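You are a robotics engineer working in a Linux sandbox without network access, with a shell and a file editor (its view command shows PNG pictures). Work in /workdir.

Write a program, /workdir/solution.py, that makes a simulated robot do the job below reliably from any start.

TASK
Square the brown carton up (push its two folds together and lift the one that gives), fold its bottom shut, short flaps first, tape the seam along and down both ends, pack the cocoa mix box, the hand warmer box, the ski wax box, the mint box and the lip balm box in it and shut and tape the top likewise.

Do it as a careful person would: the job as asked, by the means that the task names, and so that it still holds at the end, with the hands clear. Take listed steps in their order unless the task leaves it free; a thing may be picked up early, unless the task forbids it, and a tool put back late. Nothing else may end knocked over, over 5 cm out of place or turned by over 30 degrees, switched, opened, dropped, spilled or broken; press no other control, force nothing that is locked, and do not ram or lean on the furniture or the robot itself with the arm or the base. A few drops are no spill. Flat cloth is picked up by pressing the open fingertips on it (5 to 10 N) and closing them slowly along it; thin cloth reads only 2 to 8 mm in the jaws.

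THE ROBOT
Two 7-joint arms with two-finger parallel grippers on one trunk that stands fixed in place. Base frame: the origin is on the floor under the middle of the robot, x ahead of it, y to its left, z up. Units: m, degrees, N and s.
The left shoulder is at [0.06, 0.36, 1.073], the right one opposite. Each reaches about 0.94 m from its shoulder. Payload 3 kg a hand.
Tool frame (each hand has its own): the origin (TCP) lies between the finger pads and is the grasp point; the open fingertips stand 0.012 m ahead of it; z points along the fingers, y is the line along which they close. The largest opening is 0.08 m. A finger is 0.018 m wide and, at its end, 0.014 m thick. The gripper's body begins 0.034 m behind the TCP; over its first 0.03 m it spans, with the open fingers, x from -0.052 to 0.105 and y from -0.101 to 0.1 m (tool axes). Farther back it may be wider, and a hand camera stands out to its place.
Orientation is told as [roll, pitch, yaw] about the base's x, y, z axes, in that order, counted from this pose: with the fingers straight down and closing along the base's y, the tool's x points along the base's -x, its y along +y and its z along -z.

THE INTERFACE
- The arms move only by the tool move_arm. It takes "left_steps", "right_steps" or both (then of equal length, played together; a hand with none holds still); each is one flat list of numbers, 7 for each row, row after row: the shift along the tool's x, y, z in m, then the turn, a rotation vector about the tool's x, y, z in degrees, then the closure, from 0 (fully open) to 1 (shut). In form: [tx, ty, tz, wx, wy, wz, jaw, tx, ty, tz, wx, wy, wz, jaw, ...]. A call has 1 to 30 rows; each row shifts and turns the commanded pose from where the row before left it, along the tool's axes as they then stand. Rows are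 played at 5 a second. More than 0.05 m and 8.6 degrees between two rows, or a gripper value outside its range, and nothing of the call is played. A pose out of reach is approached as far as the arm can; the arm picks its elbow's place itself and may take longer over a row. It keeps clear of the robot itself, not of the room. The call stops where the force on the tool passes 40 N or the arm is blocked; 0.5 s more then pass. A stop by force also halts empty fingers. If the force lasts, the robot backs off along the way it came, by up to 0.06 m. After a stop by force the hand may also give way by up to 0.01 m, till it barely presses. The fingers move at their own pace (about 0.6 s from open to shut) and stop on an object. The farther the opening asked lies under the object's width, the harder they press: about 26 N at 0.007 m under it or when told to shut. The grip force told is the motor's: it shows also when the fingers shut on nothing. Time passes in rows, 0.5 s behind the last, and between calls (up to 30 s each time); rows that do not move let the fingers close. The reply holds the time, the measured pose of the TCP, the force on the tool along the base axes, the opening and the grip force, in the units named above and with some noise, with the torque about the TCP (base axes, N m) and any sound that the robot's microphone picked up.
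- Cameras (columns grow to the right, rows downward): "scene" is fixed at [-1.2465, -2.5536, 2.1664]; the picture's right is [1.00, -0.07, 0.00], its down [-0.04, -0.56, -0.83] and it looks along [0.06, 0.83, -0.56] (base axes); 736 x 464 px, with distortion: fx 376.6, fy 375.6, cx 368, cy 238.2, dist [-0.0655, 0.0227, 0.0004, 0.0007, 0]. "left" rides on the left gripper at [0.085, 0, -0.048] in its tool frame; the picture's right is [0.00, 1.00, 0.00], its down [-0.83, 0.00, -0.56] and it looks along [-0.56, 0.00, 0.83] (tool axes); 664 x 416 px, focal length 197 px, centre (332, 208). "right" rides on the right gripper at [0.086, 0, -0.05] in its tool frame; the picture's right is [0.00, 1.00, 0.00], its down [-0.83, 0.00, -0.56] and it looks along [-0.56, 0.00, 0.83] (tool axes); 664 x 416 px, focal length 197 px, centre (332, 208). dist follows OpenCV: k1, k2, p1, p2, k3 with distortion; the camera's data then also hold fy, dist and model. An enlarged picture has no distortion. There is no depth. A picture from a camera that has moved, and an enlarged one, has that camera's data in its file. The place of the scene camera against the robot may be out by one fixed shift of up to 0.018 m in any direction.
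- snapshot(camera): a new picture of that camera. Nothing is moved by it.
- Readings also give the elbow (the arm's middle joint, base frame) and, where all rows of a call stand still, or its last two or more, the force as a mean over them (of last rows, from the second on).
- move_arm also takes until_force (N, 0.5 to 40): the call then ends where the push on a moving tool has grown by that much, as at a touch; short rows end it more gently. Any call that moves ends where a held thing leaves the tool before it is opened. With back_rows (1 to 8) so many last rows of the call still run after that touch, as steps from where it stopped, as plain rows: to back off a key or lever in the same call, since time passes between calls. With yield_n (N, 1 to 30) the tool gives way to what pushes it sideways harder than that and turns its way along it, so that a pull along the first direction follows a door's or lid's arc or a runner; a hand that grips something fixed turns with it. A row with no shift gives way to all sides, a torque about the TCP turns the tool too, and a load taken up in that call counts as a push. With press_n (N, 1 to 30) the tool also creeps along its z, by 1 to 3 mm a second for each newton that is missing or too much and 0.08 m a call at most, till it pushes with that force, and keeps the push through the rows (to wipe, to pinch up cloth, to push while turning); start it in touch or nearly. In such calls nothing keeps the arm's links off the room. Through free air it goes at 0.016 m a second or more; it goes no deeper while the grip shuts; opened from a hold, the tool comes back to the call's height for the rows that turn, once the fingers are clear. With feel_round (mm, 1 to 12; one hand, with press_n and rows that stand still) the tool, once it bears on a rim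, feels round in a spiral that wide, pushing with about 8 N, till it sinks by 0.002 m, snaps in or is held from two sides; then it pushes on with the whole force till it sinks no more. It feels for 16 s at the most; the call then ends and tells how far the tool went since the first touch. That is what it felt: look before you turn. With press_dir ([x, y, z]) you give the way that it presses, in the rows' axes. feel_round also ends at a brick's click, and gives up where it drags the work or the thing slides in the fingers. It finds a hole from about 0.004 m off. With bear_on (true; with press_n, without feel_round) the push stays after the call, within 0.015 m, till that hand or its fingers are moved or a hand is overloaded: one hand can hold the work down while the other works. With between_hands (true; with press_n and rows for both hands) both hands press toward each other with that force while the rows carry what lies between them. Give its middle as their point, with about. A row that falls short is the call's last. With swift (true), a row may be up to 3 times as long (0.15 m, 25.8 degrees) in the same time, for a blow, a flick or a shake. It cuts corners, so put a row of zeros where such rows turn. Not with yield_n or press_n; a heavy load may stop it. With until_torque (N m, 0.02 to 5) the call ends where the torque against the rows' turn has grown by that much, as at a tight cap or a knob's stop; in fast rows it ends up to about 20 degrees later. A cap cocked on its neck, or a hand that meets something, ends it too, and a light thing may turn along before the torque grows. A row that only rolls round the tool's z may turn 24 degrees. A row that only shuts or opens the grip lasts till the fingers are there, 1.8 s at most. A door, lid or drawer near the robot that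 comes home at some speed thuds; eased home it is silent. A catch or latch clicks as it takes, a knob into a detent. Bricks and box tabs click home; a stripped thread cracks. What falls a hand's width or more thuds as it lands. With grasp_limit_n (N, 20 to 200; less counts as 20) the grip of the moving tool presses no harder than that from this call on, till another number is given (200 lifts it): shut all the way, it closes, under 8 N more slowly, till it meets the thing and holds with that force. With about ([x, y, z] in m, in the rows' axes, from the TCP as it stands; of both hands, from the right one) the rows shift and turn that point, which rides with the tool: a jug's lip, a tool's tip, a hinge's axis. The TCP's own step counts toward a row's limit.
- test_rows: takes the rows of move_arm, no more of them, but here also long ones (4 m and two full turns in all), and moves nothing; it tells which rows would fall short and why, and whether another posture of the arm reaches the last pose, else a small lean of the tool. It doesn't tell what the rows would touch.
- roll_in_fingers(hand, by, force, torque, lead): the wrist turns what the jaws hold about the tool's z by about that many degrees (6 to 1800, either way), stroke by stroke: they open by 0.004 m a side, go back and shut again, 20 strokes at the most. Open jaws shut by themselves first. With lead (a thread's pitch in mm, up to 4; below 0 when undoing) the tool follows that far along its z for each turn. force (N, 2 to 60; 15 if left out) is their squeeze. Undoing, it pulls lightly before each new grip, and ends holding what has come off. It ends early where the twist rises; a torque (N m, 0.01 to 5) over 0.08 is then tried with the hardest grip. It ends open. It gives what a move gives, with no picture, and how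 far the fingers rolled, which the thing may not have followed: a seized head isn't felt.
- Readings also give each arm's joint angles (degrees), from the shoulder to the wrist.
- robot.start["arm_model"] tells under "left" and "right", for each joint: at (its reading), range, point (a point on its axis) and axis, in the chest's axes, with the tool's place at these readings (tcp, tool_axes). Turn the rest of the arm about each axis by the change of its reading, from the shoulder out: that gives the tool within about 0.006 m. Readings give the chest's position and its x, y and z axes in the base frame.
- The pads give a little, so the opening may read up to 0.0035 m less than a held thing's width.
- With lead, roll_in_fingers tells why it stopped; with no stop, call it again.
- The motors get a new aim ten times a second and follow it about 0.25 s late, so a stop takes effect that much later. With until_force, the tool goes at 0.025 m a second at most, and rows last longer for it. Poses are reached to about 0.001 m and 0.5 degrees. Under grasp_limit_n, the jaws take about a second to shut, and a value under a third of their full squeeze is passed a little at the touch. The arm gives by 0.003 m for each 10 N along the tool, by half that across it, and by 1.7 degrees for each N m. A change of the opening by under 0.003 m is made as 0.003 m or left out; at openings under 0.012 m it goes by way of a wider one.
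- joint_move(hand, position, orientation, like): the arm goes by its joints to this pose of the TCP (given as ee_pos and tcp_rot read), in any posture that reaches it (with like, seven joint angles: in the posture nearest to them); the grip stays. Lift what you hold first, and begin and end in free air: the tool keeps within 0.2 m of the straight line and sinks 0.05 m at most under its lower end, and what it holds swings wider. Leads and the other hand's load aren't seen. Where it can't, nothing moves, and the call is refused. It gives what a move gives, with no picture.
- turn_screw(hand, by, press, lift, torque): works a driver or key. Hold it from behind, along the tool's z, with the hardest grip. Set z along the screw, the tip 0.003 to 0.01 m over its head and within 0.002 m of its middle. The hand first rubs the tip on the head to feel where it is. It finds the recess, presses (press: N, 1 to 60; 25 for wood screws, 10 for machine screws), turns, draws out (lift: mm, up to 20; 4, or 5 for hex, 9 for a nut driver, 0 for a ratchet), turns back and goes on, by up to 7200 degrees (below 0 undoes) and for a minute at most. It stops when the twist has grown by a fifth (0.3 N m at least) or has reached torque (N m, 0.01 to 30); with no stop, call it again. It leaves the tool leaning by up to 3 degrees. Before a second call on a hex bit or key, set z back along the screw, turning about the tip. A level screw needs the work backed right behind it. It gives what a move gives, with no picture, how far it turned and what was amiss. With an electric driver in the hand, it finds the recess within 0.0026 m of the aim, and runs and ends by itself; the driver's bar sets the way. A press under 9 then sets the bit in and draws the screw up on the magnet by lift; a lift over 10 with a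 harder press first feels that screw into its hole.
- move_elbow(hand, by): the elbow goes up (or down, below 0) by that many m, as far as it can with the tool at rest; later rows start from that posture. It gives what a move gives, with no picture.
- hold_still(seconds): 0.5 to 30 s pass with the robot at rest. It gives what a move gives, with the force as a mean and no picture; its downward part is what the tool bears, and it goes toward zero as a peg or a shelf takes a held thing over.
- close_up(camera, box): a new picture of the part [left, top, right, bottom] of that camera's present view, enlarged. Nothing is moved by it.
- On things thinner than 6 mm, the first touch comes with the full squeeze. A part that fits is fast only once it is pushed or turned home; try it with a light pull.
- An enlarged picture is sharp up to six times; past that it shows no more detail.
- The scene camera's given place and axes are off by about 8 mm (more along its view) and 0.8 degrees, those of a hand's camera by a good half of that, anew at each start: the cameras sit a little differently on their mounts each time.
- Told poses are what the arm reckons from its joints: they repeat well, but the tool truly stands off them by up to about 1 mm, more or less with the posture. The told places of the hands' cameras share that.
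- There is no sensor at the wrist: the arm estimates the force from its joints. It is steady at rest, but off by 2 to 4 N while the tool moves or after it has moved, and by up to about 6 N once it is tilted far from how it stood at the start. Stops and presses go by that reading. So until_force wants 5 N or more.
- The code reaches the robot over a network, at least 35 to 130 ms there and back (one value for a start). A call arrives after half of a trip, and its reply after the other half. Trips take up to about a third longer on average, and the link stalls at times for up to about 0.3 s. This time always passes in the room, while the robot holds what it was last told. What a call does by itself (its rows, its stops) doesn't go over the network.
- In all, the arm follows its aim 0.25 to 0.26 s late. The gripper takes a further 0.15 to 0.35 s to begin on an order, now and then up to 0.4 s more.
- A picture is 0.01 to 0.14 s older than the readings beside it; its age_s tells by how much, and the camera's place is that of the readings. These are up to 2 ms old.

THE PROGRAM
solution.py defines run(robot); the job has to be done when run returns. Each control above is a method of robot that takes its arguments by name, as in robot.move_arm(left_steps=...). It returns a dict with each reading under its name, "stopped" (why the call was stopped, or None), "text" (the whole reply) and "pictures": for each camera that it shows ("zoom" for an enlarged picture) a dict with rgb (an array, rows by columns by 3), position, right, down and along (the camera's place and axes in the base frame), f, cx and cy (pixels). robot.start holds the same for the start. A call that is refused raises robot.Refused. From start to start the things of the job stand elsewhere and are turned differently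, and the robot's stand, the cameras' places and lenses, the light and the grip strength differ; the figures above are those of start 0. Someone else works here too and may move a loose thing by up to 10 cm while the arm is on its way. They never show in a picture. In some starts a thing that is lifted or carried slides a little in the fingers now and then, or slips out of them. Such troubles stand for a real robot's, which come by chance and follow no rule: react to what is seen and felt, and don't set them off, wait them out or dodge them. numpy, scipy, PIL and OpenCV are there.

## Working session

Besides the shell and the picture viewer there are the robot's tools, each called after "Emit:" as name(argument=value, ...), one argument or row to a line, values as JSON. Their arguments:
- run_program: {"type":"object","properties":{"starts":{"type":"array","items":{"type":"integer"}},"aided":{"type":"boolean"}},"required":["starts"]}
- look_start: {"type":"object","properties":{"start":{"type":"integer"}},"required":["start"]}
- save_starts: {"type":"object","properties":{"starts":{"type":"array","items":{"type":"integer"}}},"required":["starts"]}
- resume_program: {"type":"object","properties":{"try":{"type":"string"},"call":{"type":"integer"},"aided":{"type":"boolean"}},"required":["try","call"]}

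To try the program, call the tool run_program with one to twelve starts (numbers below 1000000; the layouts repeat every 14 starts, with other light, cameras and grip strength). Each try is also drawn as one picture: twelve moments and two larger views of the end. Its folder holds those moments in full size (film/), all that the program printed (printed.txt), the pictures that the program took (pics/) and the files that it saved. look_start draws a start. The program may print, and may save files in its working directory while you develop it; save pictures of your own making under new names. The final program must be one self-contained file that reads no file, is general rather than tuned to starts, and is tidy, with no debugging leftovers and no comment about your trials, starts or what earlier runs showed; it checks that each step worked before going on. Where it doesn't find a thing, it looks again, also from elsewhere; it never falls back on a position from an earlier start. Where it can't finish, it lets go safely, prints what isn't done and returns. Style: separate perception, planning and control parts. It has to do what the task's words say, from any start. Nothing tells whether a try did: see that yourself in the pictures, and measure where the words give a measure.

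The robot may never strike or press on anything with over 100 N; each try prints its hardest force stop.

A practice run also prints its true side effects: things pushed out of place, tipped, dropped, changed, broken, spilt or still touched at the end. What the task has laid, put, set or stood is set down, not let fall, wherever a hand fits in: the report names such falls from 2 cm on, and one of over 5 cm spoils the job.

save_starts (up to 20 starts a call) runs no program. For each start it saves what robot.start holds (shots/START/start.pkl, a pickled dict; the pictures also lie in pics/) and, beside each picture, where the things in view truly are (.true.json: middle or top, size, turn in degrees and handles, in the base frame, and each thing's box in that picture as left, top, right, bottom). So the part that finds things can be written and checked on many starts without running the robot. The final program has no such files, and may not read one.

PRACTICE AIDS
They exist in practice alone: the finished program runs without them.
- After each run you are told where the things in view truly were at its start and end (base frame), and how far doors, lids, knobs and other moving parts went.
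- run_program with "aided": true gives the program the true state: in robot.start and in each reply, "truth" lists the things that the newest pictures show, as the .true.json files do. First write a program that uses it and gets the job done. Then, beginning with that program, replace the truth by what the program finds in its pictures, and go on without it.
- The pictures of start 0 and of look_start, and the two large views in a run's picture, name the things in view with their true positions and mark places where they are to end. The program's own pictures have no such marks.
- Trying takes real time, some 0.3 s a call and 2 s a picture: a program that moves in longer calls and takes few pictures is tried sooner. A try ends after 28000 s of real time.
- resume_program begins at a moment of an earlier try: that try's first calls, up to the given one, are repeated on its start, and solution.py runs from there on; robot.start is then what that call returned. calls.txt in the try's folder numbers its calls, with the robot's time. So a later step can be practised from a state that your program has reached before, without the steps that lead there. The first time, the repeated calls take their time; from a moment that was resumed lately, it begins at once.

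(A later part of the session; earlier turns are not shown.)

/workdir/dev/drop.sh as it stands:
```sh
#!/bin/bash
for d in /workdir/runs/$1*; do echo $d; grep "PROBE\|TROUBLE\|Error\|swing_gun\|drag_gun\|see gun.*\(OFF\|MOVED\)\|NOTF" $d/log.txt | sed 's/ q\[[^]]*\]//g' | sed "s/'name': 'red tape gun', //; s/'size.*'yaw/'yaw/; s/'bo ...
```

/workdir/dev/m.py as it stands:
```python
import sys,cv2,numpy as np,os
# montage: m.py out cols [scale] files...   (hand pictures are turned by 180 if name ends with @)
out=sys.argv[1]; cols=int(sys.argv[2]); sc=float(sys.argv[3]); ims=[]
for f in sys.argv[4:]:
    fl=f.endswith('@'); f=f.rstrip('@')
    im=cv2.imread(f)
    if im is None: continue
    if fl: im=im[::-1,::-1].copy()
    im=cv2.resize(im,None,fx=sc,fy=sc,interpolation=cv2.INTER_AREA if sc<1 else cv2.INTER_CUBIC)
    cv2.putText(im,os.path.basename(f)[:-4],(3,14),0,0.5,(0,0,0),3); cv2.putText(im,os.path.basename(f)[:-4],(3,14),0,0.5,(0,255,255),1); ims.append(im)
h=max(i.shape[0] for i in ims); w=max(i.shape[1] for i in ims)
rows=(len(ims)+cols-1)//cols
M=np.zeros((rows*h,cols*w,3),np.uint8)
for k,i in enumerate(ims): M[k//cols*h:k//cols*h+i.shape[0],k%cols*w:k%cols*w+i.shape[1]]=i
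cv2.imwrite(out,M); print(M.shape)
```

```bash
cd /workdir; sed -n '1,60p' src/2_shapes.py; sed -n '/^class Gun/,$p' src/2_shapes.py; sed -n '/^def wrist_twist/,/^def transit/p' src/4_planning.py
```

```text
# ======================================================================================
# Shapes: the hand and the things of the job
# ======================================================================================

FULL_GAP = 0.08
TIP = 0.012  # the fingertips stand this far ahead of the TCP
FINGER_HALF = 0.009
PALM = [  # the hand's body, rear block, camera, its bracket and the wrist; with a point spacing
    (Block.spanning((-0.02, 0.02), (-0.102, 0.102), (-0.1, -0.034)), 0.011),
    (Block.spanning((-0.055, -0.02), (-0.016, 0.016), (-0.083, -0.047)), 0.012),
    (Block(Pose((0.0935, 0, -0.0688), turn(-25 * Y)), (0.028, 0.044, 0.025)), 0.012),
    (Block.spanning((0.02, 0.08), (-0.016, 0.016), (-0.09, -0.064)), 0.016),
    (Block.spanning((-0.05, 0.05), (-0.055, 0.055), (-0.26, -0.11)), 0.04)]

CARD = 0.004
INNER_LENGTH, INNER_WIDTH = 0.2195, 0.1505
LONG_HINGE, SHORT_HINGE = 0.0505, 0.047  # from the carton's middle, along its tube
FLAP = 0.076
FLAT_SKEW = 88.0
LEFT, RIGHT, FAR, NEAR = range(4)  # the flaps of the upper end of a standing carton
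LONG_FLAPS, SHORT_FLAPS = [LEFT, RIGHT], [FAR, NEAR]

GOODS = {  # in packing order
    "cocoa mix box": ("blue", (0.105, 0.052, 0.036)),
    "hand warmer box": ("orange", (0.100, 0.052, 0.036)),
    "ski wax box": ("yellow", (0.095, 0.045, 0.028)),
    "mint box": ("green", (0.080, 0.046, 0.024)),
    "lip balm box": ("red", (0.075, 0.040, 0.022)),
}

GUN_AXIS_HEIGHT = 0.029  # of the gun's middle plane when it lies on the table
ROLLER_RADIUS = 0.012
ROLL = [Block(level(-0.106, 0.0595, 0, yaw), (0.106, 0.0211, 0.048))  # bars that make up a disc
        for yaw in np.arange(0, 180, 22.5)]
ROLLER = [Block(level(yaw=yaw), (0.0235, 0.0097, 0.048)) for yaw in range(0, 180, 45)]
SIDE_PLATE = [Block(level(-0.125, 0.045, -0.028), (0.114, 0.066, 0.002)),
              Block(level(-0.089, 0.013, -0.028, -9), (0.184, 0.028, 0.002)),
              Block(level(-0.047, 0.033, -0.028, -40), (0.105, 0.03, 0.002))]
HANDLE = Block.spanning((-0.295, -0.163), (0.0215, 0.0435), (-0.015, 0.015))
HANDLE_END = np.array([-0.275, 0.0325, 0])  # where the gun can swing clear of the palm
GUN_HEAD = Block.spanning((-0.165, 0.012), (-0.012, 0.113), (-0.029, 0.029))

LEAFLET = Block.spanning((-0.005, 0.04), (-0.22, 0.22), (0, 0.28)).placed(Pose(R=turn(20 * Y)))


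def finger_points(gap):
    """Points along the edges of both fingers, in the tool frame."""
    points = []
    for back in np.linspace(0, 0.046, 13):
        thickness = np.interp(back, [0.015, 0.032], [0.0145, 0.0265])
        half = FINGER_HALF + back / 30
        points += [(x * half, y * (gap / 2 + outer), TIP - back)
                   for x, y, outer in product((-1, 1), (-1, 1), (0, thickness))]
    return np.array(points)


@lru_cache(maxsize=None)
def palm_points():
    return np.vstack([block.surface(spacing) for block, spacing in PALM])

class Gun:
    """The tape gun. Its pose is that of its roller, with x pointing away from the handle."""
    pose: Pose
    name = "tape gun"

    def lies_flat(self):
        return abs(self.pose.R[2, 2]) > cos(20)

    def blocks(self):
        return [HANDLE.placed(self.pose), GUN_HEAD.placed(self.pose)]

    def bulk(self):
        return Block(Pose(self.pose @ ROLL[0].pose.p), (0.075, 0.075, 0.054))

    def parts(self):
        """The side plate has no colour to go by, but hides much if it lies on top."""
        parts = [("red", HANDLE), *(("tape", bar) for bar in ROLL + ROLLER),
                 *((None, bar) for bar in SIDE_PLATE if self.pose.R[2, 2] < -0.5)]
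        return [(colour, block.placed(self.pose)) for colour, block in parts]


@dataclass(frozen=True)
class Leaflet:
    """The instructions that stand behind the work. Their pose is the middle of their foot."""
    pose: Pose
    name = "leaflet"

    def blocks(self):
        return [LEAFLET.placed(self.pose)]


@dataclass(frozen=True)
class Carton:
    """The carton. Its pose lies on the table under its middle, x pointing off the robot.

    It is "flat", "lying" on a short wall with its tube along x, or "standing" with its long
    walls along x. Flaps are 0 in line with their wall and 90 when shut; the first four are
    those of the upper (or farther) end.
    """
    pose: Pose
    stance: str
    skew: float = 0.0
    flaps: np.ndarray = field(default_factory=lambda: np.zeros(8))
    name = "carton"

    @cached_property
    def _panels(self):
        """The long walls, the short walls and the flaps, about the middle."""
        leaning = turn(self.skew * X) @ Z
        long, short, tube = {"flat": (Y, leaning, X), "lying": (leaning, Y, X),
                             "standing": (X, turn(self.skew * Z) @ Y, Z)}[self.stance]
        pairs = ((long, INNER_LENGTH, short, INNER_WIDTH, LONG_HINGE),
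                 (short, INNER_WIDTH, long, INNER_LENGTH, SHORT_HINGE))
        walls, flaps = [], [None] * 8
        for index, (pair, side) in enumerate(product(pairs, (1, -1))):
            run, length, other, spacing, hinge = pair
            out = side * unit(other - run * (other @ run))
            middle = side * other * spacing / 2 + out * CARD / 2
            walls.append(Block(Pose(middle, np.column_stack([run, out, tube])),
                               (length, CARD, 2 * hinge)))
            for number, end in ((index, tube), (index + 4, -tube)):
                along = end * cos(self.flaps[number]) - out * sin(self.flaps[number])
                axes = np.column_stack([run, np.cross(along, run), along])
                flaps[number] = Block(Pose(middle + end * hinge + along * FLAP / 2, axes),
                                      (length - CARD, CARD, FLAP))
        return walls + flaps

    @cached_property
    def middle(self):
        return self.pose + Z * -min(panel.corners()[:, 2].min() for panel in self._panels)

    def blocks(self):
        return [panel.placed(self.middle) for panel in self._panels]

    def parts(self):
        return [("brown", block) for block in self.blocks()]

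    def is_open(self):
        """Whether it stands on a shut end, ready to be packed."""
        return self.stance == "standing" and self.flaps[4:].min() > 45

    def bent(self, numbers, angles):
        flaps = self.flaps.copy()
        flaps[numbers] = angles
        return replace(self, flaps=flaps)


@dataclass
class Scene:
    """What is known of the table and of the things on it."""
    table: float
    carton: Carton = None
    gun: Gun = None
    loose: dict = field(default_factory=dict)  # the boxes on the table, by name
    packed: dict = field(default_factory=dict)  # those in the carton, in its frame
    instead: list = field(default_factory=list)  # other shapes that the carton may be in
    missed: list = field(default_factory=list)  # hand poses that have proved out of reach
    leaflet: Leaflet = None

    def blocks(self, without=()):
        things = [self.carton, self.gun, self.leaflet, *self.loose.values(),
                  *(Box(name, self.carton.pose @ box.pose) for name, box in self.packed.items())]
        return [block for thing in things if thing and thing.name not in without
                for block in thing.blocks()]


def wrist_twist(hand, orientation):
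    """The twist of an orientation, within the turn that this hand's last joint has."""
    return nearest(swing_and_twist(orientation)[1], -45 * SIDE[hand])


def toward_shoulder(hand, point):
    return unit((SHOULDER * (1, SIDE[hand], 1) - point) * (1, 1, 0))


def shoulder_and_wrist(hand, pose):
    shoulder, fingers = SHOULDER * (1, SIDE[hand], 1), pose.R[:, 2]
    aside = unit(np.cross(fingers, np.cross(shoulder - pose.p, fingers)))
    return shoulder, pose.p - 0.207 * fingers + 0.088 * aside


def stretch(hand, pose):
    return np.linalg.norm(np.subtract(*shoulder_and_wrist(hand, pose)))


def in_reach(hand, pose):
    heading = -toward_shoulder(hand, pose @ (-0.207 * Z))
    last_joint = SIDE[hand] * (wrist_twist(hand, pose.R) - bearing(heading))
    outward = pose.R[:, 2] @ heading  # the wrist cannot bend far up close to the robot
    return outward < stretch(hand, pose) < FULL_STRETCH and -203 < last_joint < 112


def forearm_points(hand, pose):
    """About where the underside of the forearm is."""
    shoulder, wrist = shoulder_and_wrist(hand, pose)
    along = unit(shoulder + 0.15 * Z - wrist)
    grid = np.mgrid[-0.03:0.25:0.02, -0.12:0.125:0.01].reshape(2, -1).T
    return wrist + grid @ (along, unit(np.cross(along, Z))) - 0.055 * Z


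def transit(scene, starts, twists, goals, load=None):
```

```bash
cd /workdir; cat src/5_control.py; cat dev/kin.py | head -50; sed -n '/== tape the bottom/,/== tip/p' runs/075_start15/log.txt | grep "^  [0-9]" | sed 's/ [bflr][BT]-*[0-9]*//g; s/heard.*//' | cut -c1-125 | tail -36
```

```text
# ======================================================================================
# Control
# ======================================================================================

class Arms:
    """Plays paths of hand poses on the robot and keeps its latest readings."""

    MAX_ROWS = 30
    PLAIN_POSTURE = [0, 0, 0, 120, 0, 60, 0]

    def __init__(self, robot):
        self.robot = robot
        self.reading = dict(robot.start)
        self.aim = {hand: self.pose(hand) for hand in SIDE}  # the commanded poses
        self.heard = []  # the latest sounds
        self.missed = []  # the poses that an arm has failed to reach

    def pose(self, hand):
        return hand_pose(self.reading, hand)

    def twist(self, hand):
        """The hand's twist, counted through whole turns as its last joint has made them."""
        last_joint = self.reading[hand + "_joint angles"][6]
        return nearest(swing_and_twist(self.pose(hand).R)[1], SIDE[hand] * last_joint)

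    def force(self, hand):
        return np.array(self.reading[hand + "_force"])

    def resync(self, hand):
        self.aim[hand] = self.pose(hand).with_gap(self.aim[hand].gap)

    def note(self, reply):
        self.reading.update(reply)
        for line in reply["text"].splitlines():
            self.heard += line.partition("heard:")[2].replace(",", " ").split()
        return reply

    def sounds_of(self, action):
        self.heard = []
        action()
        return list(self.heard)

    def wait(self, seconds):
        self.note(self.robot.hold_still(seconds=seconds))

    def is_wound_up(self, hand):
        """Whether the upper arm has drifted far round, which costs it reach and room."""
        return np.abs(self.reading[hand + "_joint angles"])[[0, 2]].max() > 40

    def is_overstretched(self, hand):
        """Whether the elbow has gone past straight, from where rows cannot bend it again."""
        return self.reading[hand + "_joint angles"][3] < 30

    def unwind(self, hand):
        """Goes back to the plain posture, with the hand about where it is."""
        with suppress(self.robot.Refused):
            self.note(self.robot.joint_move(
                hand=hand, position=self.reading[hand + "_ee_pos"],
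                orientation=self.reading[hand + "_tcp_rot"], like=self.PLAIN_POSTURE))
            self.resync(hand)

    def move(self, paths, step=0.008, swing=5.0, **options):
        """Follows paths in rows of at most this step and swing. Tells if a touch ended it,
        where until_force asks for one; any other stop is a Trouble."""
        rows, aims = self._rows(paths, step, swing)
        for first in range(0, len(aims), self.MAX_ROWS):
            last = min(first + self.MAX_ROWS, len(aims))
            steps = {hand + "_steps": np.ravel(rows[hand][first:last]).tolist() for hand in paths}
            try:
                reply = self.note(self.robot.move_arm(**steps, **options))
            except self.robot.Refused as refusal:
                raise Trouble(f"a move was refused ({refusal})") from refusal
            self.aim.update(aims[last - 1])
            short = [hand for hand in paths if f"{hand} hand out of reach" in reply["text"]]
            missed = [hand for hand in short if self.pose(hand).apart(self.aim[hand])[0] > 0.012]
            self.missed += [self.aim[hand] for hand in missed]
            for hand in SIDE if reply["stopped"] else paths if "press_n" in options else short:
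                self.resync(hand)  # a stop eases both hands off
            if reply["stopped"]:
                if "as much as was asked" in reply["stopped"]:
                    return True
                raise Trouble(reply["stopped"])
            if missed:
                raise Trouble(f"the {missed[0]} arm cannot reach a pose")
        return False

    def grip(self, hand, gap, **options):
        try:
            self.move({hand: [self.aim[hand].with_gap(gap)]}, **options)
        except Trouble:  # a jolt halts the jaws, and eases the hand off
            self.move({hand: [self.aim[hand].with_gap(gap) + 0.001 * Z]})

    def press(self, hand, direction, force, most, sound, step=0.002):
        """Feels forward, from at least two steps off, until the hand pushes with a force, a
        sound is heard or it has gone as far as it may. Gives how far it went."""
        start, pushes, heard = self.aim[hand], [], len(self.heard)
        for gone in np.arange(step, most + step / 2, step):
            self.move({hand: [start + gone * direction] * 4})  # still rows give a mean force
            pushes.append(-self.force(hand) @ direction)
            if sound in self.heard[heard:] or pushes[-1] - np.mean(pushes[:2]) > force:
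                break
        return gone

    def _rows(self, paths, step, swing):
        """The rows for move_arm by hand, and the commanded poses after each row."""
        rows, aims = {hand: [] for hand in paths}, []
        now = {hand: self.aim[hand] for hand in paths}
        for leg in zip(*paths.values()):
            starts, goals = now, dict(zip(paths, leg))
            count = max(np.divide(starts[hand].apart(goal), (step, swing)).max()
                        for hand, goal in goals.items())
            count = max(int(np.ceil(count - 1e-6)), 1)
            for share in np.arange(1, count + 1) / count:
                after = {hand: starts[hand].toward(goal, share) for hand, goal in goals.items()}
                for hand, pose in after.items():
                    change = now[hand].inverse() @ pose
                    rows[hand].append([*change.p, *turn_vector(change.R), 1 - pose.gap / FULL_GAP])
                aims.append(after)
                now = after
        return rows, aims


import pickle,numpy as np,sys
sys.path.insert(0,'/workdir/dev')
from base0 import *
import builtins; print=builtins.print
np.set_printoptions(suppress=True,precision=3,linewidth=200)
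M=pickle.load(open('/workdir/shots/0/start.pkl','rb'))['arm_model']; CH=np.array([0,0,1.073])
def rodr(a,t):
    K=np.array([[0,-a[2],a[1]],[a[2],0,-a[0]],[-a[1],a[0],0]]); return np.eye(3)+np.sin(t)*K+(1-np.cos(t))*K@K
class Arm:
    def __init__(s,h):
        m=M[h]; s.at=np.array(m['at']); s.rng=np.array(m['range']); s.pt=np.array(m['point'])+CH
        s.ax=np.array([unit(a) for a in m['axis']]); s.tcp=np.array(m['tcp'])+CH; s.R=Rot.from_matrix(np.array(m['tool_axes']).T).as_matrix()
    def fk(s,q):
        R=np.eye(3); t=np.zeros(3); P=[];A=[]
        for i in range(7):
            P.append(R@s.pt[i]+t); A.append(R@s.ax[i])
            Q=rodr(s.ax[i],np.radians(q[i]-s.at[i])); t=t+R@(s.pt[i]-Q@s.pt[i]); R=R@Q
        return R@s.tcp+t,R@s.R,np.array(P),np.array(A)
    def ik(s,p,R,q,it=60):
        q=np.array(q,float); mid=s.rng.mean(1); half=(s.rng[:,1]-s.rng[:,0])/2
        for k in range(it):
            pp,RR,P,A=s.fk(q); e=np.r_[p-pp,0.3*Rot.from_matrix(R@RR.T).as_rotvec()]
            J=np.vstack([np.cross(A,pp-P).T,0.3*A.T]); Ji=J.T@np.linalg.inv(J@J.T+1e-4*np.eye(6))
            x=(q-mid)/half; g=-0.1*(x**7)-0.004*np.radians(q-s.at)*np.array([1,0,3,0,1,0,0])
            d=Ji@e+(np.eye(7)-np.linalg.pinv(J)@J)@g*(k<it-8); d*=min(1,0.3/np.abs(d).max())
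            q=np.clip(q+np.degrees(d),s.rng[:,0],s.rng[:,1])
        pp,RR,P,A=s.fk(q)
        return q,np.linalg.norm(p-pp)+0.3*Rot.from_matrix(R@RR.T).magnitude(),P
    def follow(s,ways,q=None,verbose=True,tags=None):
        q=s.at.copy() if q is None else q; p,R=s.fk(q)[:2]; out=[]
        for n,(p1,R1,*_) in enumerate(ways):
            rv=Rot.from_matrix(R.T@R1).as_rotvec(); k=int(max(np.linalg.norm(p1-p)/0.05,np.linalg.norm(rv)/0.25))+1
            for i in range(1,k+1): q,e,P=s.ik(p+(p1-p)*i/k,R@Rot.from_rotvec(rv*i/k).as_matrix(),q,12 if i<k else 40)
            p,R=np.array(p1),R1; mg=np.minimum(q-s.rng[:,0],s.rng[:,1]-q)
            out.append((q.copy(),e,mg.min(),P))
            if verbose: print(tags[n] if tags else n,'tcp',p,'q',q.round(0),'err %.3f'%e,'margin %.0f j%d'%(mg.min(),mg.argmin()+1),'wrist',P[4],'elbow',P[3])
        return out
L,Rt=Arm('left'),Arm('right')
  170 t386.3 press_roller>press r[866,-102,1030]F[1,4,-4]w22 q[-6,58,26,58,64,59,88]  [680,13,866]165/90
  171 t387.7 press_roller>press r[865,-101,1030]F[1,4,-4]w22 q[-7,58,26,59,65,59,87]  [680,13,866]165/90
  172 t389.1 press_roller>press r[862,-100,1031]F[0,4,-5]w22 q[-7,57,26,60,65,59,87]  [680,13,866]165/90
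  173 t390.6 press_roller>press r[861,-100,1031]F[1,4,-5]w22 q[-7,57,26,61,65,59,86]  [680,13,866]165/90
  174 t392.0 press_roller>press r[860,-100,1031]F[1,4,-3]w22 q[-7,56,26,62,65,58,86]  [680,13,866]165/90
  175 t393.4 press_roller>press r[858,-100,1030]F[4,4,-3]w22 q[-7,56,26,62,66,58,85]  [680,13,866]165/90 
  176 t394.7 tape_far_wall>guide r[858,-100,1037]F[5,3,-5]w22 q[-8,55,26,63,66,58,85]  [680,13,866]165/90
  177 t396.9 tape_far_wall>guide r[856,-101,1072]F[4,4,-5]w22 q[-8,52,26,63,65,58,88]  [680,13,866]165/90 
  178 t401.5 tape_seam>guide r[787,-81,1112]F[2,4,-3]w22 q[-13,34,33,88,76,49,61]  [680,13,866]165/90
  179 t402.9 press_roller>press r[786,-81,1110]F[0,4,-2]w22 q[-13,34,33,88,76,49,60]  [680,13,866]165/90
  180 t404.4 press_roller>press r[787,-81,1109]F[-1,4,-2]w22 q[-13,34,33,88,76,49,60]  [680,13,866]165/90
  181 t405.8 press_roller>press r[786,-81,1107]F[-1,4,-2]w22 q[-13,34,33,88,76,49,60]  [680,13,866]165/90
  182 t407.2 press_roller>press r[787,-81,1104]F[-1,4,-2]w22 q[-13,35,33,88,76,49,60]  [680,13,866]165/90
  183 t408.6 press_roller>press r[786,-81,1104]F[0,4,3]w22 q[-13,35,33,88,76,49,59]  [680,13,866]165/90 
  184 t413.2 tape_seam>guide r[677,-51,1105]F[1,4,3]w22 q[-18,17,40,112,95,46,37]  [680,13,866]165/90 
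  185 t415.1 sounds_of>tape_seam l[580,-38,976]F[0,-1,-1]w55 q[40,17,-6,121,-66,12,82]  [681,13,866]165/90
  186 t419.8 sounds_of>tape_seam l[676,-9,951]F[0,-1,2]w80 q[-29,72,76,90,-35,54,-65]  [681,13,866]165/90
  187 t421.4 sounds_of>tape_seam l[676,-10,935]F[-2,0,17]w80 q[-29,74,76,90,-37,53,-65]  [681,13,866]165/90
  188 t428.0 tape_seam>guide r[483,1,1083]F[1,4,2]w22 q[-16,-14,48,144,132,51,0]  [681,13,866]165/90 
  189 t434.0 tape_seam>guide r[375,30,954]F[0,5,-1]w22 q[-24,9,66,158,159,69,-89]  [681,13,866]165/90 
  190 t435.5 press_roller>press r[377,29,954]F[-1,5,-3]w22 q[-24,9,66,158,159,69,-89]  [681,13,866]165/90
  191 t436.9 press_roller>press r[379,30,954]F[-2,5,-2]w22 q[-24,10,66,157,159,69,-89]  [681,13,866]165/90
  192 t438.3 press_roller>press r[381,29,954]F[-4,7,-2]w22 q[-24,10,66,157,158,68,-89]  [681,13,866]165/90
  193 t439.7 press_roller>press r[381,29,954]F[-9,8,-2]w22 q[-24,10,65,157,158,68,-89]  [681,13,866]165/90
  194 t442.2 tape_near_wall>guide r[382,28,916]F[-10,8,0]w22 q[-19,23,56,155,153,70,-99]  [682,13,866]165/90 
  195 t445.2 tape_near_wall>guide r[466,5,1028]F[-2,4,-4]w22 q[-31,-11,66,147,138,55,-9]  [684,15,866]168/90 
  196 t451.6 lay_strip>guide r[731,-324,1182]F[0,5,-3]w22 q[-43,21,36,97,68,75,68]  [683,15,866]168/90
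  197 t453.4 tape>lay_strip l[684,19,1007]F[0,-1,-2]w80 q[-33,70,81,90,-34,60,-64]  [683,17,866]168/90
  198 t457.5 tape>travel l[616,118,1089]F[1,-1,-1]w80 q[-44,27,74,103,-15,69,26]  [683,17,866]168/90
  200 t459.9 park>travel l[560,281,1080]F[1,0,-1]w80 q[-97,22,112,125,-23,66,26]  [683,17,866]168/90
  201 t463.8 unwind>unwind l[559,281,1080]F[1,0,-1]w80 q[5,-7,4,126,1,62,9]  [683,17,866]168/90
  202 t468.8 return_gun>travel r[774,-563,808]F[2,1,-3]w22 q[-25,49,10,89,-6,30,-18]  [683,17,866]168/90
  203 t470.5 attempt>return_gun r[774,-563,774]F[1,0,-1]w22 q[-25,54,10,87,-7,28,-18]  [683,17,866]168/90
  204 t472.7 attempt>return_gun r[774,-564,759]F[1,1,1]w22 q[-25,55,10,86,-7,27,-18]  [683,17,866]168/90
  205 t473.9 let_go>grip r[774,-564,759]F[3,0,5]w48 q[-24,55,10,86,-7,28,-18]  [683,17,866]168/90
  206 t475.9 return_gun>let_go r[774,-563,838]F[0,1,1]w48 q[-26,46,11,90,-6,32,-18]  [683,17,866]168/90
```

```bash
cd /workdir; grep "see held.*tape gun" runs/075_start1[5689]/log.txt | cut -c1-170; sed -n '/^def find_gun/,/^def find_leaflet/p' src/3_perception.py | head -120; grep -n "^def \|^class " src/3_perception.py
```

```text
runs/075_start15/log.txt:   see held [166]: tape gun[801,-100,959] yaw169.5 tilt90 ag0.75 moved[1,-2,3][0,-1,-1] OFF[1,3,-1]-18 fl0  
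runs/075_start15/log.txt:   see held [390]: tape gun[801,-101,886] yaw179.1 tilt89 ag0.72 moved[0,-2,5][0,-1,-1] OFF[2,3,0]-7 fl0  
runs/075_start16/log.txt:   see held [153]: tape gun[793,-96,958] yaw178.8 tilt89 ag0.73 moved[0,-2,2][0,-1,-1] OFF[1,0,-1]5 fl0  
runs/075_start16/log.txt:   see held [376]: tape gun[798,-103,885] yaw-178.3 tilt88 ag0.81 moved[-1,-2,4][-1,-2,-1]  
runs/075_start18/log.txt:   see held [152]: tape gun[796,-98,959] yaw-173.6 tilt88 ag0.78 moved[-1,-2,4][-1,-2,-1] OFF[2,4,1]-3 fl0  
runs/075_start18/log.txt:   see held [393]: tape gun[798,-102,884] yaw178.8 tilt89 ag0.84 moved[1,-1,4][-1,-2,0] OFF[2,4,1]-4 fl0  
runs/075_start19/log.txt:   see held [143]: tape gun[803,-98,960] yaw-176.9 tilt89 ag0.80 moved[0,-2,5][0,-2,-1]  
runs/075_start19/log.txt:   see held [363]: tape gun[789,-104,887] yaw-172.4 tilt88 ag0.81 moved[0,-2,7][-1,-3,-1] OFF[1,0,1]6 fl0  
def find_gun(views, scene):
    """Where it was; else anywhere on the table, on either side; else on something."""
    views = [view.behind(scene.carton.blocks()) for view in views]
    lying = Gun(level(z=scene.table + GUN_AXIS_HEIGHT))
    overturned = Gun(lying.pose @ Pose(0.008 * Z, turn(-4 * Y) @ turn(180 * X)))

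    def anyhow(gun, reaches):
        return fitted(views, gun, (0.02, 0.02, 0.012, 15, 8, 15), reaches,
                      gun.pose @ Pose(ROLL[0].pose.p))

    def candidates():
        if scene.gun:
            old = scene.gun.pose
            yield fitted(views, Gun(level(*old.p[:2], 0, old.yaw) @ lying.pose), ON_TABLE)
            yield anyhow(scene.gun, FAR_TO_FINE[1:])
        places = [place for gun in (lying, overturned)
                  for place in likely_places(views[-4:], gun, range(0, 360, 12))]
        yield from (fitted(views, place, ON_TABLE) for place in places)
        for place, rise in product(places, (0.005, 0.03)):
            yield anyhow(Gun(place.pose + rise * Z), (0.03, *FAR_TO_FINE))

    return best_of(views, candidates(), 0.7)


def resting(box, height):
    """A box let down or raised to a height, and laid level on its lowest face."""
    stance = max(QUARTER_TURNS, key=lambda frame: frame[2] @ box.pose.R[2])
    lie = level(*box.pose.p[:2], height + np.abs(stance[2]) @ box.size / 2,
                bearing(box.pose.R @ stance[0]))
    return Box(box.name, lie @ Pose(R=stance))


def find_box(views, name, scene):
    """Where it was; else anywhere on the table, on any face; else on something or aslant."""
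    others = scene.blocks(without=[name, Gun.name])
    gun = [Block(block.pose, block.size + 0.015) for block in scene.gun.blocks()]  # red, too
    views = [view.behind(others + gun) for view in views]

    def underside(box):
        return box.blocks()[0].corners()[:, 2].min()

    def is_borne(box):
        rise = underside(box) - scene.table
        return -0.008 < rise and (rise < 0.008 or clearance(skin(box, 0.008), others) < 0.01)

    old = scene.loose.get(name)
    if old:
        height = underside(old) if underside(old) > scene.table + 0.005 else scene.table
        box = fitted(views, resting(old, height), ON_TABLE)
        if agreement(views, box) > 0.8:
            return box

    def candidates():
        if old:
            yield from (box, fitted(views, old, ANYHOW))
        for stance in (np.eye(3), turn(90 * X), turn(90 * Y)):
            lying = resting(Box(name, Pose(R=stance)), scene.table)
            for place, yaw in product(likely_places(views, lying, range(0, 180, 30)), (0, 45, -45)):
                yield fitted(views, changed(place, np.r_[0, 0, 0, yaw * Z]), ON_TABLE)
        for rise in (0.01, 0.04, 0.08):
            raised = resting(Box(name, Pose()), scene.table + rise)
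            for place in likely_places(views, raised, range(0, 180, 15), 2):
                yield fitted(views, place, np.multiply(ANYHOW, 2), (0.03, *FAR_TO_FINE))

    return best_of(views, filter(is_borne, candidates()))


def find_held(views, guess, hand):
    """A held thing can slide and turn between the flats of the jaws, and a box be askew."""
    is_box = isinstance(guess, Box)
    spread = (0.01, 0.003, 0.004, 4, 6, 6) if is_box else (0.01, 0.001, 0.006, 1, 10, 1)
    turns = [0 * Y, *[15 * Z, -15 * Z] * is_box, 12 * Y, -12 * Y, 25 * Y, -25 * Y]
    guesses = (changed(guess, np.r_[0, 0, 0, turned], hand) for turned in turns)
    fits = (fitted(views, turned, spread, FAR_TO_FINE[first:], hand)
            for turned in guesses for first in (3, 1))
    return best_of(views, fits, 0.52, 0.25, close_agreement)


def settled(views, carton):
    stands = carton.stance == "standing"
    carton = fitted(views, carton, (*ON_TABLE, 2 if stands else 15, 0, 0, 0, 0),
                    (0.045, 0.035, 0.03, 0.025, 0.02, 0.016))
    return fitted(views, carton, (*ON_TABLE, 6, *[8 * stands] * 4), (*FAR_TO_FINE[2:], 0.005))


def with_flaps(views, carton, numbers):
    """A standing carton with these flaps at the angles that the views bear out best."""
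    def support(bent, number):
        outlines = [Outline(view, bent.parts(), 0.006, only=4 + number) for view in views]
        return sum(np.where(o.confirmed * (o.inside > 0.5), 1, -1.5).sum() for o in outlines)

    if carton.stance != "standing":
        return carton
    for number in numbers:
        carton = max((carton, *(carton.bent([number], angle) for angle in range(-96, 100, 3))),
                     key=lambda bent: support(bent, number))
    return fitted(views, carton, (*ON_TABLE, 6, 8, 8, 8, 8), FAR_TO_FINE[3:])


def find_carton(views, scene, bends=()):
    """Near where it should be, else anywhere. The flaps that were bent may stand anyhow."""
    views = [view.behind(scene.blocks(without=[Carton.name])) for view in views[-4:]]
    expected = with_flaps(views, settled(views, scene.carton), bends)
    score = agreement(views, expected) * is_same_place(expected, scene.carton, 0.015)
    if score > 0.68:
        return expected

    def candidates():
        yield from (expected, *(settled(views, shape) for shape in scene.instead))
        places = [guess for shape in (scene.carton, *scene.instead)
                  for guess in likely_places(views, shape, range(-30, 31, 6), 1)]
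        fits = [expected]
        for shift, yaw, guess in islice(product((0 * X, X, -X, Y, -Y), (0, 10, -10), places), 22):
            fits.append(settled(views, changed(guess, np.r_[0.025 * shift, yaw * Z])))
            yield fits[-1]
        for fit in sorted(fits, key=lambda fit: -agreement(views, fit))[:3]:
            yield with_flaps(views, fit, LONG_FLAPS + SHORT_FLAPS)

    return best_of(views, candidates(), 0.76, 0.66) or (expected if score > 0.5 else None)

14:def ramp(value, middle, width):
18:class View:
81:class Eyes:
94:def edge_samples(sizes):
107:def in_room(blocks, numbers, samples):
114:class Outline:
183:def solve(views, build, spread, reaches):
209:def agreement(views, thing):
220:def close_agreement(views, thing):
228:def changed(thing, change, frame=None):
239:def fitted(views, thing, spread, reaches=FAR_TO_FINE, frame=None):
246:def best_of(views, candidates, good=0.88, least=0.66, rating=agreement):
259:def likely_places(views, thing, yaws, count=3):
287:def find_flat_carton(views, table):
296:def calibrated(views, scene, table=None):
318:def find_leaflet(views, table):
336:def find_gun(views, scene):
360:def resting(box, height):
368:def find_box(views, name, scene):
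403:def find_held(views, guess, hand):
414:def settled(views, carton):
421:def with_flaps(views, carton, numbers):
435:def find_carton(views, scene, bends=()):
457:def is_there(views, scene):
464:def is_same_place(thing, other, distance=0.008):
468:def is_taped(view, carton):
```

```bash
cd /workdir; python3 dev/m.py v/a.png 2 1 runs/075_start15/s166.png runs/075_start15/s390.png runs/077_start24/s359.png runs/077_start28/s369.png; sed -n '/^class View/,/^class Eyes/p;/^def fitted/,/^def find_flat/p' src/3_perception.py
```

```text
(832, 1328, 3)
class View:
    """A picture from a hand's camera, whose told pose is corrected by that of its mount."""

    def __init__(self, hand, picture, reading, mount):
        self.hand, self.mount = hand, mount
        self.told = Pose(picture["position"],
                         np.column_stack([picture[axis] for axis in ("right", "down", "along")]))
        self.focus, self.centre = picture["f"], np.array([picture["cx"], picture["cy"]]) - 0.5
        rgb = cv2.GaussianBlur(np.float32(picture["rgb"]) / 255, (0, 0), 0.7)
        _, saturation, value = cv2.split(cv2.cvtColor(rgb, cv2.COLOR_RGB2HSV))
        greys = rgb[(saturation < 0.28) & (0.2 < value) & (value < 0.9)]
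        if len(greys) > 5000:
            rgb /= np.median(greys / greys.mean(axis=1, keepdims=True), axis=0)
        self.tones, self.hsv = np.sqrt(rgb), cv2.split(cv2.cvtColor(rgb, cv2.COLOR_RGB2HSV))
        self.likenesses = {}
        self.screen = self.depths([b for h in SIDE for b in hand_blocks(hand_pose(reading, h))])

    @property
    def camera(self):
        return self.told @ self.mount

    def depths(self, blocks):
        """A coarse map of how far off the camera sees blocks."""
        rows, columns = (np.arange(COARSE / 2, size, COARSE) for size in self.tones.shape[:2])
        cells = (np.stack(np.meshgrid(columns, rows), axis=-1) - self.centre) / self.focus
        rays = np.insert(cells, 2, 1, axis=-1).reshape(-1, 3) @ self.camera.R.T
        depths = first_hit(self.camera.p, rays, blocks).reshape(len(rows), -1)
        return cv2.erode(np.float32(np.minimum(depths, 9)), np.ones((3, 3)))

    def behind(self, blocks):
        """This view, knowing that these blocks hide what lies behind them."""
        view = copy(self)
        view.screen = np.minimum(self.screen, self.depths(blocks)) if blocks else self.screen
        return view

    def likeness(self, colour):
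        """For each pixel, from -1 if it has not a colour to 1 if it has; 0 in the dark."""
        if colour not in self.likenesses:
            (hue, saturation, value), (middle, half, least) = self.hsv, COLOURS[colour]
            has = (ramp(-np.abs(nearest(hue, middle) - middle), -half, 6)
                   * ramp(saturation, least * np.minimum(1, 1.7 - value), 0.14))
            self.likenesses[colour] = np.float32((2 * has - 1) * ramp(value, 0.08, 0.08))
        return self.likenesses[colour]

    def project(self, points):
        """For a table of points: their pixels, and whether they are in plain sight."""
        local = np.float32(self.camera.inverse() @ points)
        depth = np.maximum(local[..., 2], 0.001)
        pixels = np.float32(local[..., :2] * (self.focus / depth)[..., None] + self.centre)
        screen = cv2.remap(self.screen, (pixels - 1.5) / COARSE, None, cv2.INTER_NEAREST)
        return pixels, (0.02 < depth) & (depth < screen)

    def tones_at(self, points):
        """For a table of points: their tones, and whether they are in plain sight."""
        pixels, in_sight = self.project(points)
        return cv2.remap(self.tones, pixels, None, cv2.INTER_LINEAR), in_sight

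    def shows(self, colour, points):
        """The likeness to a colour at a table of points; 0 where they are out of sight."""
        pixels, in_sight = self.project(points)
        return cv2.remap(self.likeness(colour), pixels, None, cv2.INTER_LINEAR) * in_sight


class Eyes:
def fitted(views, thing, spread, reaches=FAR_TO_FINE, frame=None):
    def build(change):
        return changed(thing, change, frame).parts(), None

    return changed(thing, solve(views, build, np.array(spread), reaches), frame)


def best_of(views, candidates, good=0.88, least=0.66, rating=agreement):
    """The first candidate that agrees well with the views, else the best one, or None. The
    likelier ones come first, so a later one has to be clearly better."""
    best, to_beat = None, least
    for thing in candidates:
        score = rating(views, thing)
        if score > to_beat:
            best, to_beat = thing, score + 0.04
        if to_beat > good + 0.04:
            break
    return best


def likely_places(views, thing, yaws, count=3):
    """A thing, moved to those places on the table and turned by those yaws at which it covers
    most of its colours. The places lie apart from each other."""
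    grid = np.meshgrid(np.arange(0.5, 1.02, 0.012), np.arange(-0.7, 0.55, 0.012), 0)
    places = np.stack(grid, axis=-1).reshape(-1, 3)
    base = np.mean([block.pose.p for block in thing.blocks()], axis=0) * (1, 1, 0)
    scores = np.zeros((len(yaws), len(places)))
    for colour in {colour for colour, _ in thing.parts() if colour}:
        inner = np.vstack([block.pose @ (CUBE * block.size * share) for share in (0.4, 0.9)
                           for own, block in thing.parts() if own == colour])
        inner = inner[np.random.default_rng(0).permutation(len(inner))[:32]] - base
        for (row, yaw), view in product(enumerate(yaws), views):
            likeness = view.shows(colour, places[:, None] + inner @ turn(yaw * Z).T)
            scores[row] += np.maximum(likeness, 0.3 * likeness).mean(axis=1)
    for _ in range(count):
        row, column = np.unravel_index(scores.argmax(), scores.shape)
        if scores[row, column] > 0.1:
            yield changed(thing, np.r_[places[column] - base, yaws[row] * Z], Pose(base))
        scores[:, np.linalg.norm(places - places[column], axis=1) < 0.04] = 0


# ---- Finding things: each finder gives None if the views do not show the thing ----

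ON_TABLE = (0.03, 0.03, 0, 0, 0, 15)  # spreads: shifts along and turns about x, y, z
ANYHOW = (0.02, 0.02, 0.012, 8, 8, 15)
ON_MOUNT = (0.004, 0.004, 0.008, 0.5, 0.5, 0.5)


def find_flat_carton(views, table):
```

View /workdir/v/a.png

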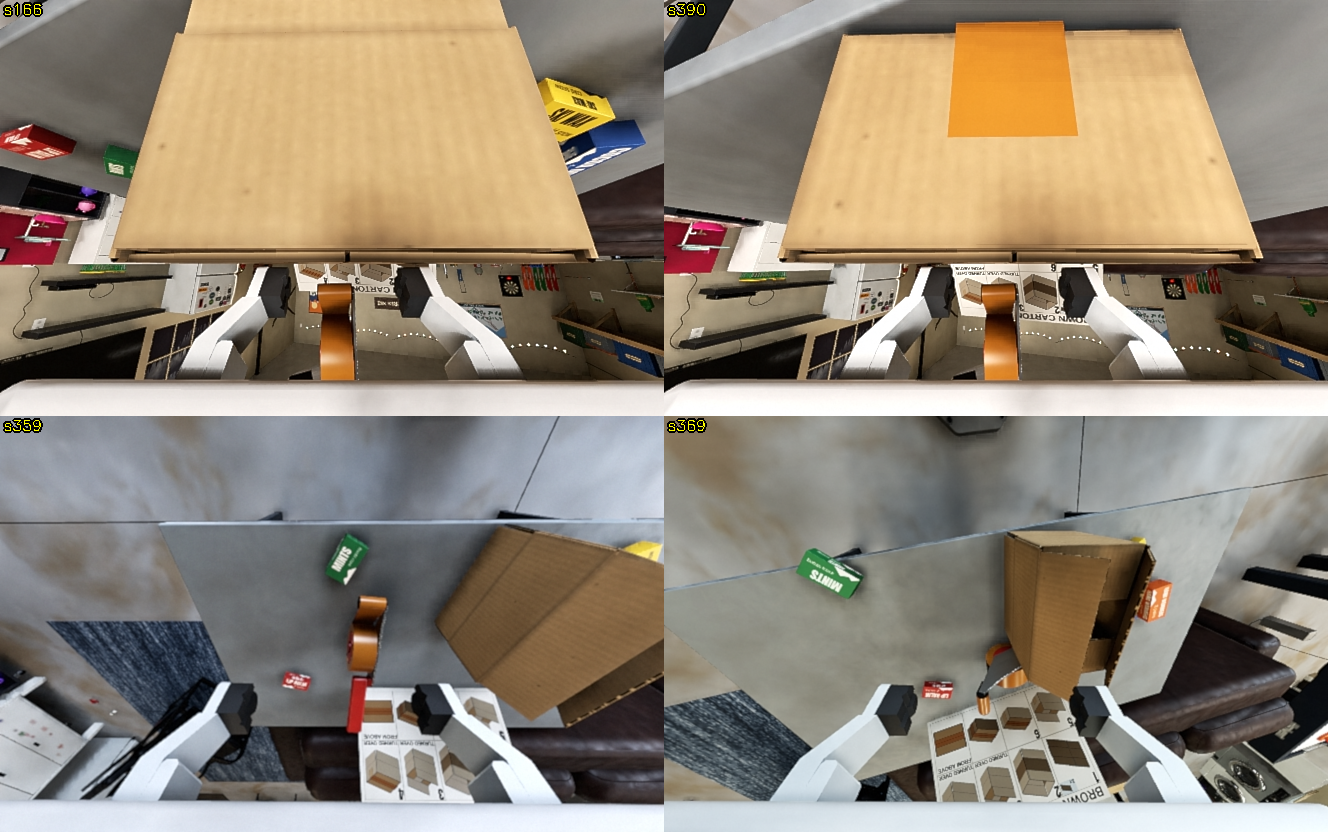

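```bash
cd /workdir; f='s/ [bflr][BT]-*[0-9]*//g; s/ l wall[0-9]*//'; grep -n -m1 -B9 "TROUBLE make room" runs/077_start25/log.txt | sed "$f" | cut -c1-200; grep -n "TROUBLE make\|see box.*cocoa" runs/077_start25/log.txt | head -14| cut -c1-150; echo; sed -n '/PROBE result True/,$p' runs/077_start22/log.txt | sed "$f" | head -12 | cut -c1-330
```

```text
28-   see box [25]: cocoa mix box[898,362,759] yaw73.1 tilt0 ag0.98  
29-  26 t58.6 approach>travel l[910,396,842]F[-1,0,-1]w80 q[-1,68,4,50,-36,47,-111]  [735,69,742]-106/0
30-   see box [27]: cocoa mix box[897,361,759] yaw73.2 tilt0 ag0.98  
31-  28 t59.7 approach_box>approach l[908,396,843]F[-2,-1,-1]w80 q[-1,68,4,50,-36,47,-111] 
32-  29 t61.6 shift>take_box l[908,396,773]F[0,0,-2]w80 q[-1,79,3,41,-36,45,-111] 
33-  30 t63.8 take_hold>grip l[908,396,772]F[-1,1,-2]w59 q[-1,78,3,42,-36,45,-110] 
34-  31 t64.8 is_holding>wait  
35-  32 t66.0 let_go>grip l[908,396,772]F[-2,1,-2]w80 q[-1,78,3,42,-36,45,-110] 
36-  33 t67.3 take_hold>let_go l[908,396,832]F[0,1,-2]w80 q[-1,69,4,50,-36,46,-110] 
37:TROUBLE make room for the carton the cocoa mix box is not in the fingers
9:   see box [11, 12]: cocoa mix box[895,333,762] yaw68.2 tilt0 ag0.92 OFF[5,0,4]-5 fl0  
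22:   see box [19]: cocoa mix box[892,332,759] yaw72.9 tilt0 ag0.98  
28:   see box [25]: cocoa mix box[898,362,759] yaw73.1 tilt0 ag0.98  
30:   see box [27]: cocoa mix box[897,361,759] yaw73.2 tilt0 ag0.98  
37:TROUBLE make room for the carton the cocoa mix box is not in the fingers
45:   see box [40, 41]: cocoa mix box[893,360,759] yaw65.7 tilt0 ag0.98 MOVED 0.013 17  
52:   see box [43]: cocoa mix box[890,359,759] yaw66.8 tilt0 ag0.98  
59:TROUBLE make room for the carton the cocoa mix box is not in the fingers
67:   see box [56, 57]: cocoa mix box[886,360,759] yaw62.8 tilt0 ag0.97 MOVED 0.012 21  
74:   see box [59]: cocoa mix box[884,360,759] yaw62.9 tilt0 ag0.98  
86:   see box [71]: cocoa mix box[812,373,759] yaw-86.2 tilt0 ag0.98  

PROBE result True {'name': 'red tape gun', 'centre': [0.748, -0.5, 0.769], 'size': [0.307, 0.125, 0.058], 'yaw': 2.0, 'tilt': 0, 'foot_top_z': [0.74, 0.798], 'handles': [[0.655, -0.521, 0.769]]}
  191 t459.6 park>travel r[561,-401,1080]F[1,1,0]w80 q[-92,-43,73,123,42,76,-36] [639,27,866]138/90
  192 t462.9 unwind>unwind r[561,-401,1080]F[0,1,1]w80 q[-8,-8,3,126,1,62,-5] [639,27,866]138/90
  193 t471.8 approach>travel l[663,105,948]F[-2,-4,0]w60 q[1,50,11,70,43,100,47] r[506,-174,950]F[2,-1,1]w60 q[97,-80,-104,145,-143,14,-90] [639,27,866]138/90
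  194 t474.4 approach>travel l[681,75,926]F[-3,-6,0]w60 q[2,66,14,53,49,107,60] r[496,-136,926]F[2,0,0]w60 q[98,-99,-111,144,-164,17,-121] [639,27,866]138/90
   see there [195, 196]: True  
  197 t475.7 approach_carton>approach l[681,75,926]F[-3,-6,0]w60 q[2,66,14,53,49,107,60] r[496,-136,927]F[2,0,0]w60 q[98,-99,-111,143,-164,17,-121] [639,27,866]138/90
  198 t477.2 centre>carry l[676,69,920]F[-2,-6,0]w60 q[2,65,14,55,49,106,59] r[497,-135,927]F[2,0,0]w60 q[98,-99,-111,143,-163,17,-120] [639,27,866]138/90 right hand out of reach, approached as far as the arm can: row 1 (row 1: joint 2, 5 at its end (1 is at the shoulder); short by 0.011 m and 1.0 degree
== recover (call 198)
  199 t478.7 recover>draw_off r[497,-135,947]F[1,-1,-1]w60 q[98,-97,-108,144,-161,18,-120] [639,27,866]138/90
  200 t480.5 recover>draw_off r[497,-135,1061]F[1,-1,-1]w60 q[98,-85,-91,148,-142,18,-118] [639,27,866]138/90
  201 t481.9 recover>draw_off l[677,69,939]F[-2,-4,-1]w60 q[2,63,14,56,49,106,60] [639,27,866]138/90
```

```bash
cd /workdir; sed -n '/^def wall_grip/,/^def place_to_square/p;/^def centring/,/^# ---- Folding/p;/^def is_free/,/^def grasp_to_move/p' src/4_planning.py
```

```text
def wall_grip(frame, spot, roll, slant, reach):
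    """Both hands' fingertips on the long walls, each at reach from the carton's middle."""
    up = turn(roll * Y) @ Z
    poses = {}
    for hand, side in SIDE.items():
        fingers = -side * Y * cos(slant) - up * sin(slant)
        back = up * cos(slant) - side * Y * sin(slant)
        axes = np.column_stack([back, np.cross(fingers, back), fingers])
        out = reach + TIP * cos(slant) + FINGER_HALF * sin(slant)
        poses[hand] = frame @ Pose(np.add(spot, side * out * Y), axes, 0.06)
    return poses


def carrying(carton, result, tip, lift, spot, roll, slants):
    """Grip the carton by its long walls, lift it, tip it away from the robot by an angle and
    set it down as the result. Gives the stages with their step lengths, and that result."""
    touch = INNER_WIDTH / 2 + CARD
    squeeze = touch - 0.0095
    start, end = carton.middle, result.middle
    raised, over = start + lift * Z, end + (start.p[2] + lift - end.p[2]) * Z
    leaning = 0.1 * abs(sin(carton.skew))  # walls that lean are set straight by the grip
    end = end @ Pose(0.001 * Z, turn(tip * Y))

    def grips(frames, reach, shares):
        poses = [wall_grip(frame, spot, roll, np.interp(share, (0, 1), slants), reach)
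                 for frame, share in zip(frames, shares)]
        return {hand: [pose[hand] for pose in poses] for hand in SIDE}

    shares = np.linspace(0, 1, 11)
    swing = [raised.toward(over, k) @ Pose(R=turn(tip * k * Y)) for k in shares]
    stages = [(grips([start + 0.03 * Z], touch + leaning + 0.045, [0]), 0.02),
              (grips([start], touch + leaning + 0.012, [0]), 0.012),
              (grips([start], touch, [0]), 0.004),
              (grips([start], squeeze, [0]), 0.002),
              (grips(swing, squeeze, shares), 0.015),
              (grips([end], squeeze, [1]), 0.008),
              (grips([end], touch + 0.02, [1]), 0.004),
              (grips([end + 0.05 * Z], touch + 0.07, [1]), 0.02)]
    return stages, result


def turning_over(carton):
    """A quarter turn away from the robot, ending at the work place."""
    flaps, place = 90.0 * (carton.flaps > 45), work_pose(carton.pose.p[2])
    lift = place.p[2] + 0.19 - carton.middle.p[2]
    if carton.stance == "standing":
        lying = Carton(place @ Pose(0.015 * X), "lying", 0, flaps)
        return carrying(carton, lying, 90, lift, (-0.035, 0, 0.012), -45, (8, 8))
    spot, slants = ((-0.033, 0, 0.04), (8, 15)) if flaps.max() > 45 else ((0, 0, 0.055), (5, 8))
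    standing = Carton(place, "standing", 0, np.roll(flaps, 4))
    return carrying(carton, standing, 90, lift, spot, -85, slants)


def place_to_square(carton):
def centring(carton):
    """A standing carton that has strayed is brought back to the work place."""
    centred = replace(carton, pose=work_pose(carton.pose.p[2]))
    return carrying(carton, centred, 0, 0.008, (0, 0, 0.03), 5, (15, 15))


# ---- Folding the flaps of the upper end ----
def is_free(scene, hand, pose, blocks, margin):
    """Whether a hand can come straight down to a pose."""
    if (not all(in_reach(hand, pose + up * Z) for up in (0, 0.12))
            or any(np.less(pose.apart(other), (0.13, 20)).all() for other in scene.missed)):
        return False
    cloud = np.vstack([hand_points(pose), forearm_points(hand, pose)])
    return (cloud[:, 2].min() > scene.table + 0.002
            and all(clearance(cloud + up * Z, blocks) > margin for up in (0, 0.03, 0.06, 0.1)))


def hand_for(point):
    return "left" if point[1] > WORK_PLACE[1] else "right"


def grasp_to_pack(scene, box, grips, margin=0.004):
    """The best free one of these grips: the hand's pose, and the box in its tool frame."""
    if not box.lies_flat():
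        return None
    blocks = scene.blocks(without=[box.name])
    for grip, half_turn in product(grips, (0, 180)):
        pose = box.upright() @ level(yaw=half_turn) @ grip
        if is_free(scene, hand_for(box.pose.p), pose, blocks, margin):
            return pose, Box(box.name, grip.inverse())
    return None


# ---- Moving a box to where it is out of the way and can be grasped ----

def any_grasps(scene, box):
    """The free grasps of a box that lies on any face, the plainest first: the hand's pose,
    and the box in its tool frame once the jaws have turned it into line."""
    blocks, options = scene.blocks(without=[box.name]), []
    for frame in QUARTER_TURNS:
        length, width, height = np.abs(box.size @ frame)
        if (box.pose.R @ frame)[2, 2] < 0.7 or width > FULL_GAP - PICK_PLAY:
            continue
        for end, pitch, askew in product((0, 1, -1), range(-45, 46, 15), (0, 13, -13, 25, -25)):
            spot = (end * max(length / 2 - 0.016, 0), 0, height / 2 - GRASP_DEPTH)
            span = (width + 2 * FINGER_HALF * abs(sin(askew))) / cos(askew)
            gap = min(span + PICK_PLAY, FULL_GAP)
            grasp, grip = (Pose(R=frame) @ Pose(spot, tool(yaw, pitch), gap) for yaw in (askew, 0))
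            options.append((20 * abs(end) + abs(pitch) + 3 * abs(askew), box.pose @ grasp, grip))
    for _, grasp, grip in sorted(options, key=lambda option: option[0]):
        if (is_free(scene, hand_for(box.pose.p), grasp, blocks, 0.005)
                and clearance(grasp @ palm_points(), box.blocks()) > 0.005):
            yield grasp, Box(box.name, grip.inverse())


def laying_down(scene, hand, held, old, is_good):
    """The hand's pose that lays its box at a good place near its old one, on the same face.
    For a box that does not lie flat, a place is good where it can be pushed over."""
    stance = max(QUARTER_TURNS, key=lambda frame: frame[2] @ old.R[2])
    gap = np.abs(held.pose.R[1]) @ held.size + PICK_PLAY
    blocks = scene.blocks(without=[held.name])
    faces = Block(Pose(), held.size).surface(0.012)
    (near, far), (right, left) = WORK_AREA
    places = [level(x, y, scene.table + np.abs(stance[2]) @ held.size / 2, yaw) @ Pose(R=stance)
              for x in np.arange(near + 0.035, far - 0.08, 0.025)
              for y in np.arange(right, left, 0.025) if hand_for((x, y)) == hand
              for yaw in range(0, 360, 30)]
    grip = held.pose.inverse().with_gap(min(gap, FULL_GAP))
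    rise = max(scene.table + 0.003 - hand_points(places[0] @ grip)[:, 2].min(), 0)
    for place in sorted(places, key=lambda pose: np.linalg.norm(pose.p - old.p)):
        box, points, release = Box(held.name, place), place @ faces, place @ grip + rise * Z
        if (points[:, 0].min() > near and in_reach(hand, release)
                and clearance(points, blocks) > 0.02
                and is_free(scene, hand, release, blocks, 0.008)
                and (is_good(box) if box.lies_flat() else toppling(scene, box))):
            return release
    return None


def grasp_to_move(scene, box, is_good):
```

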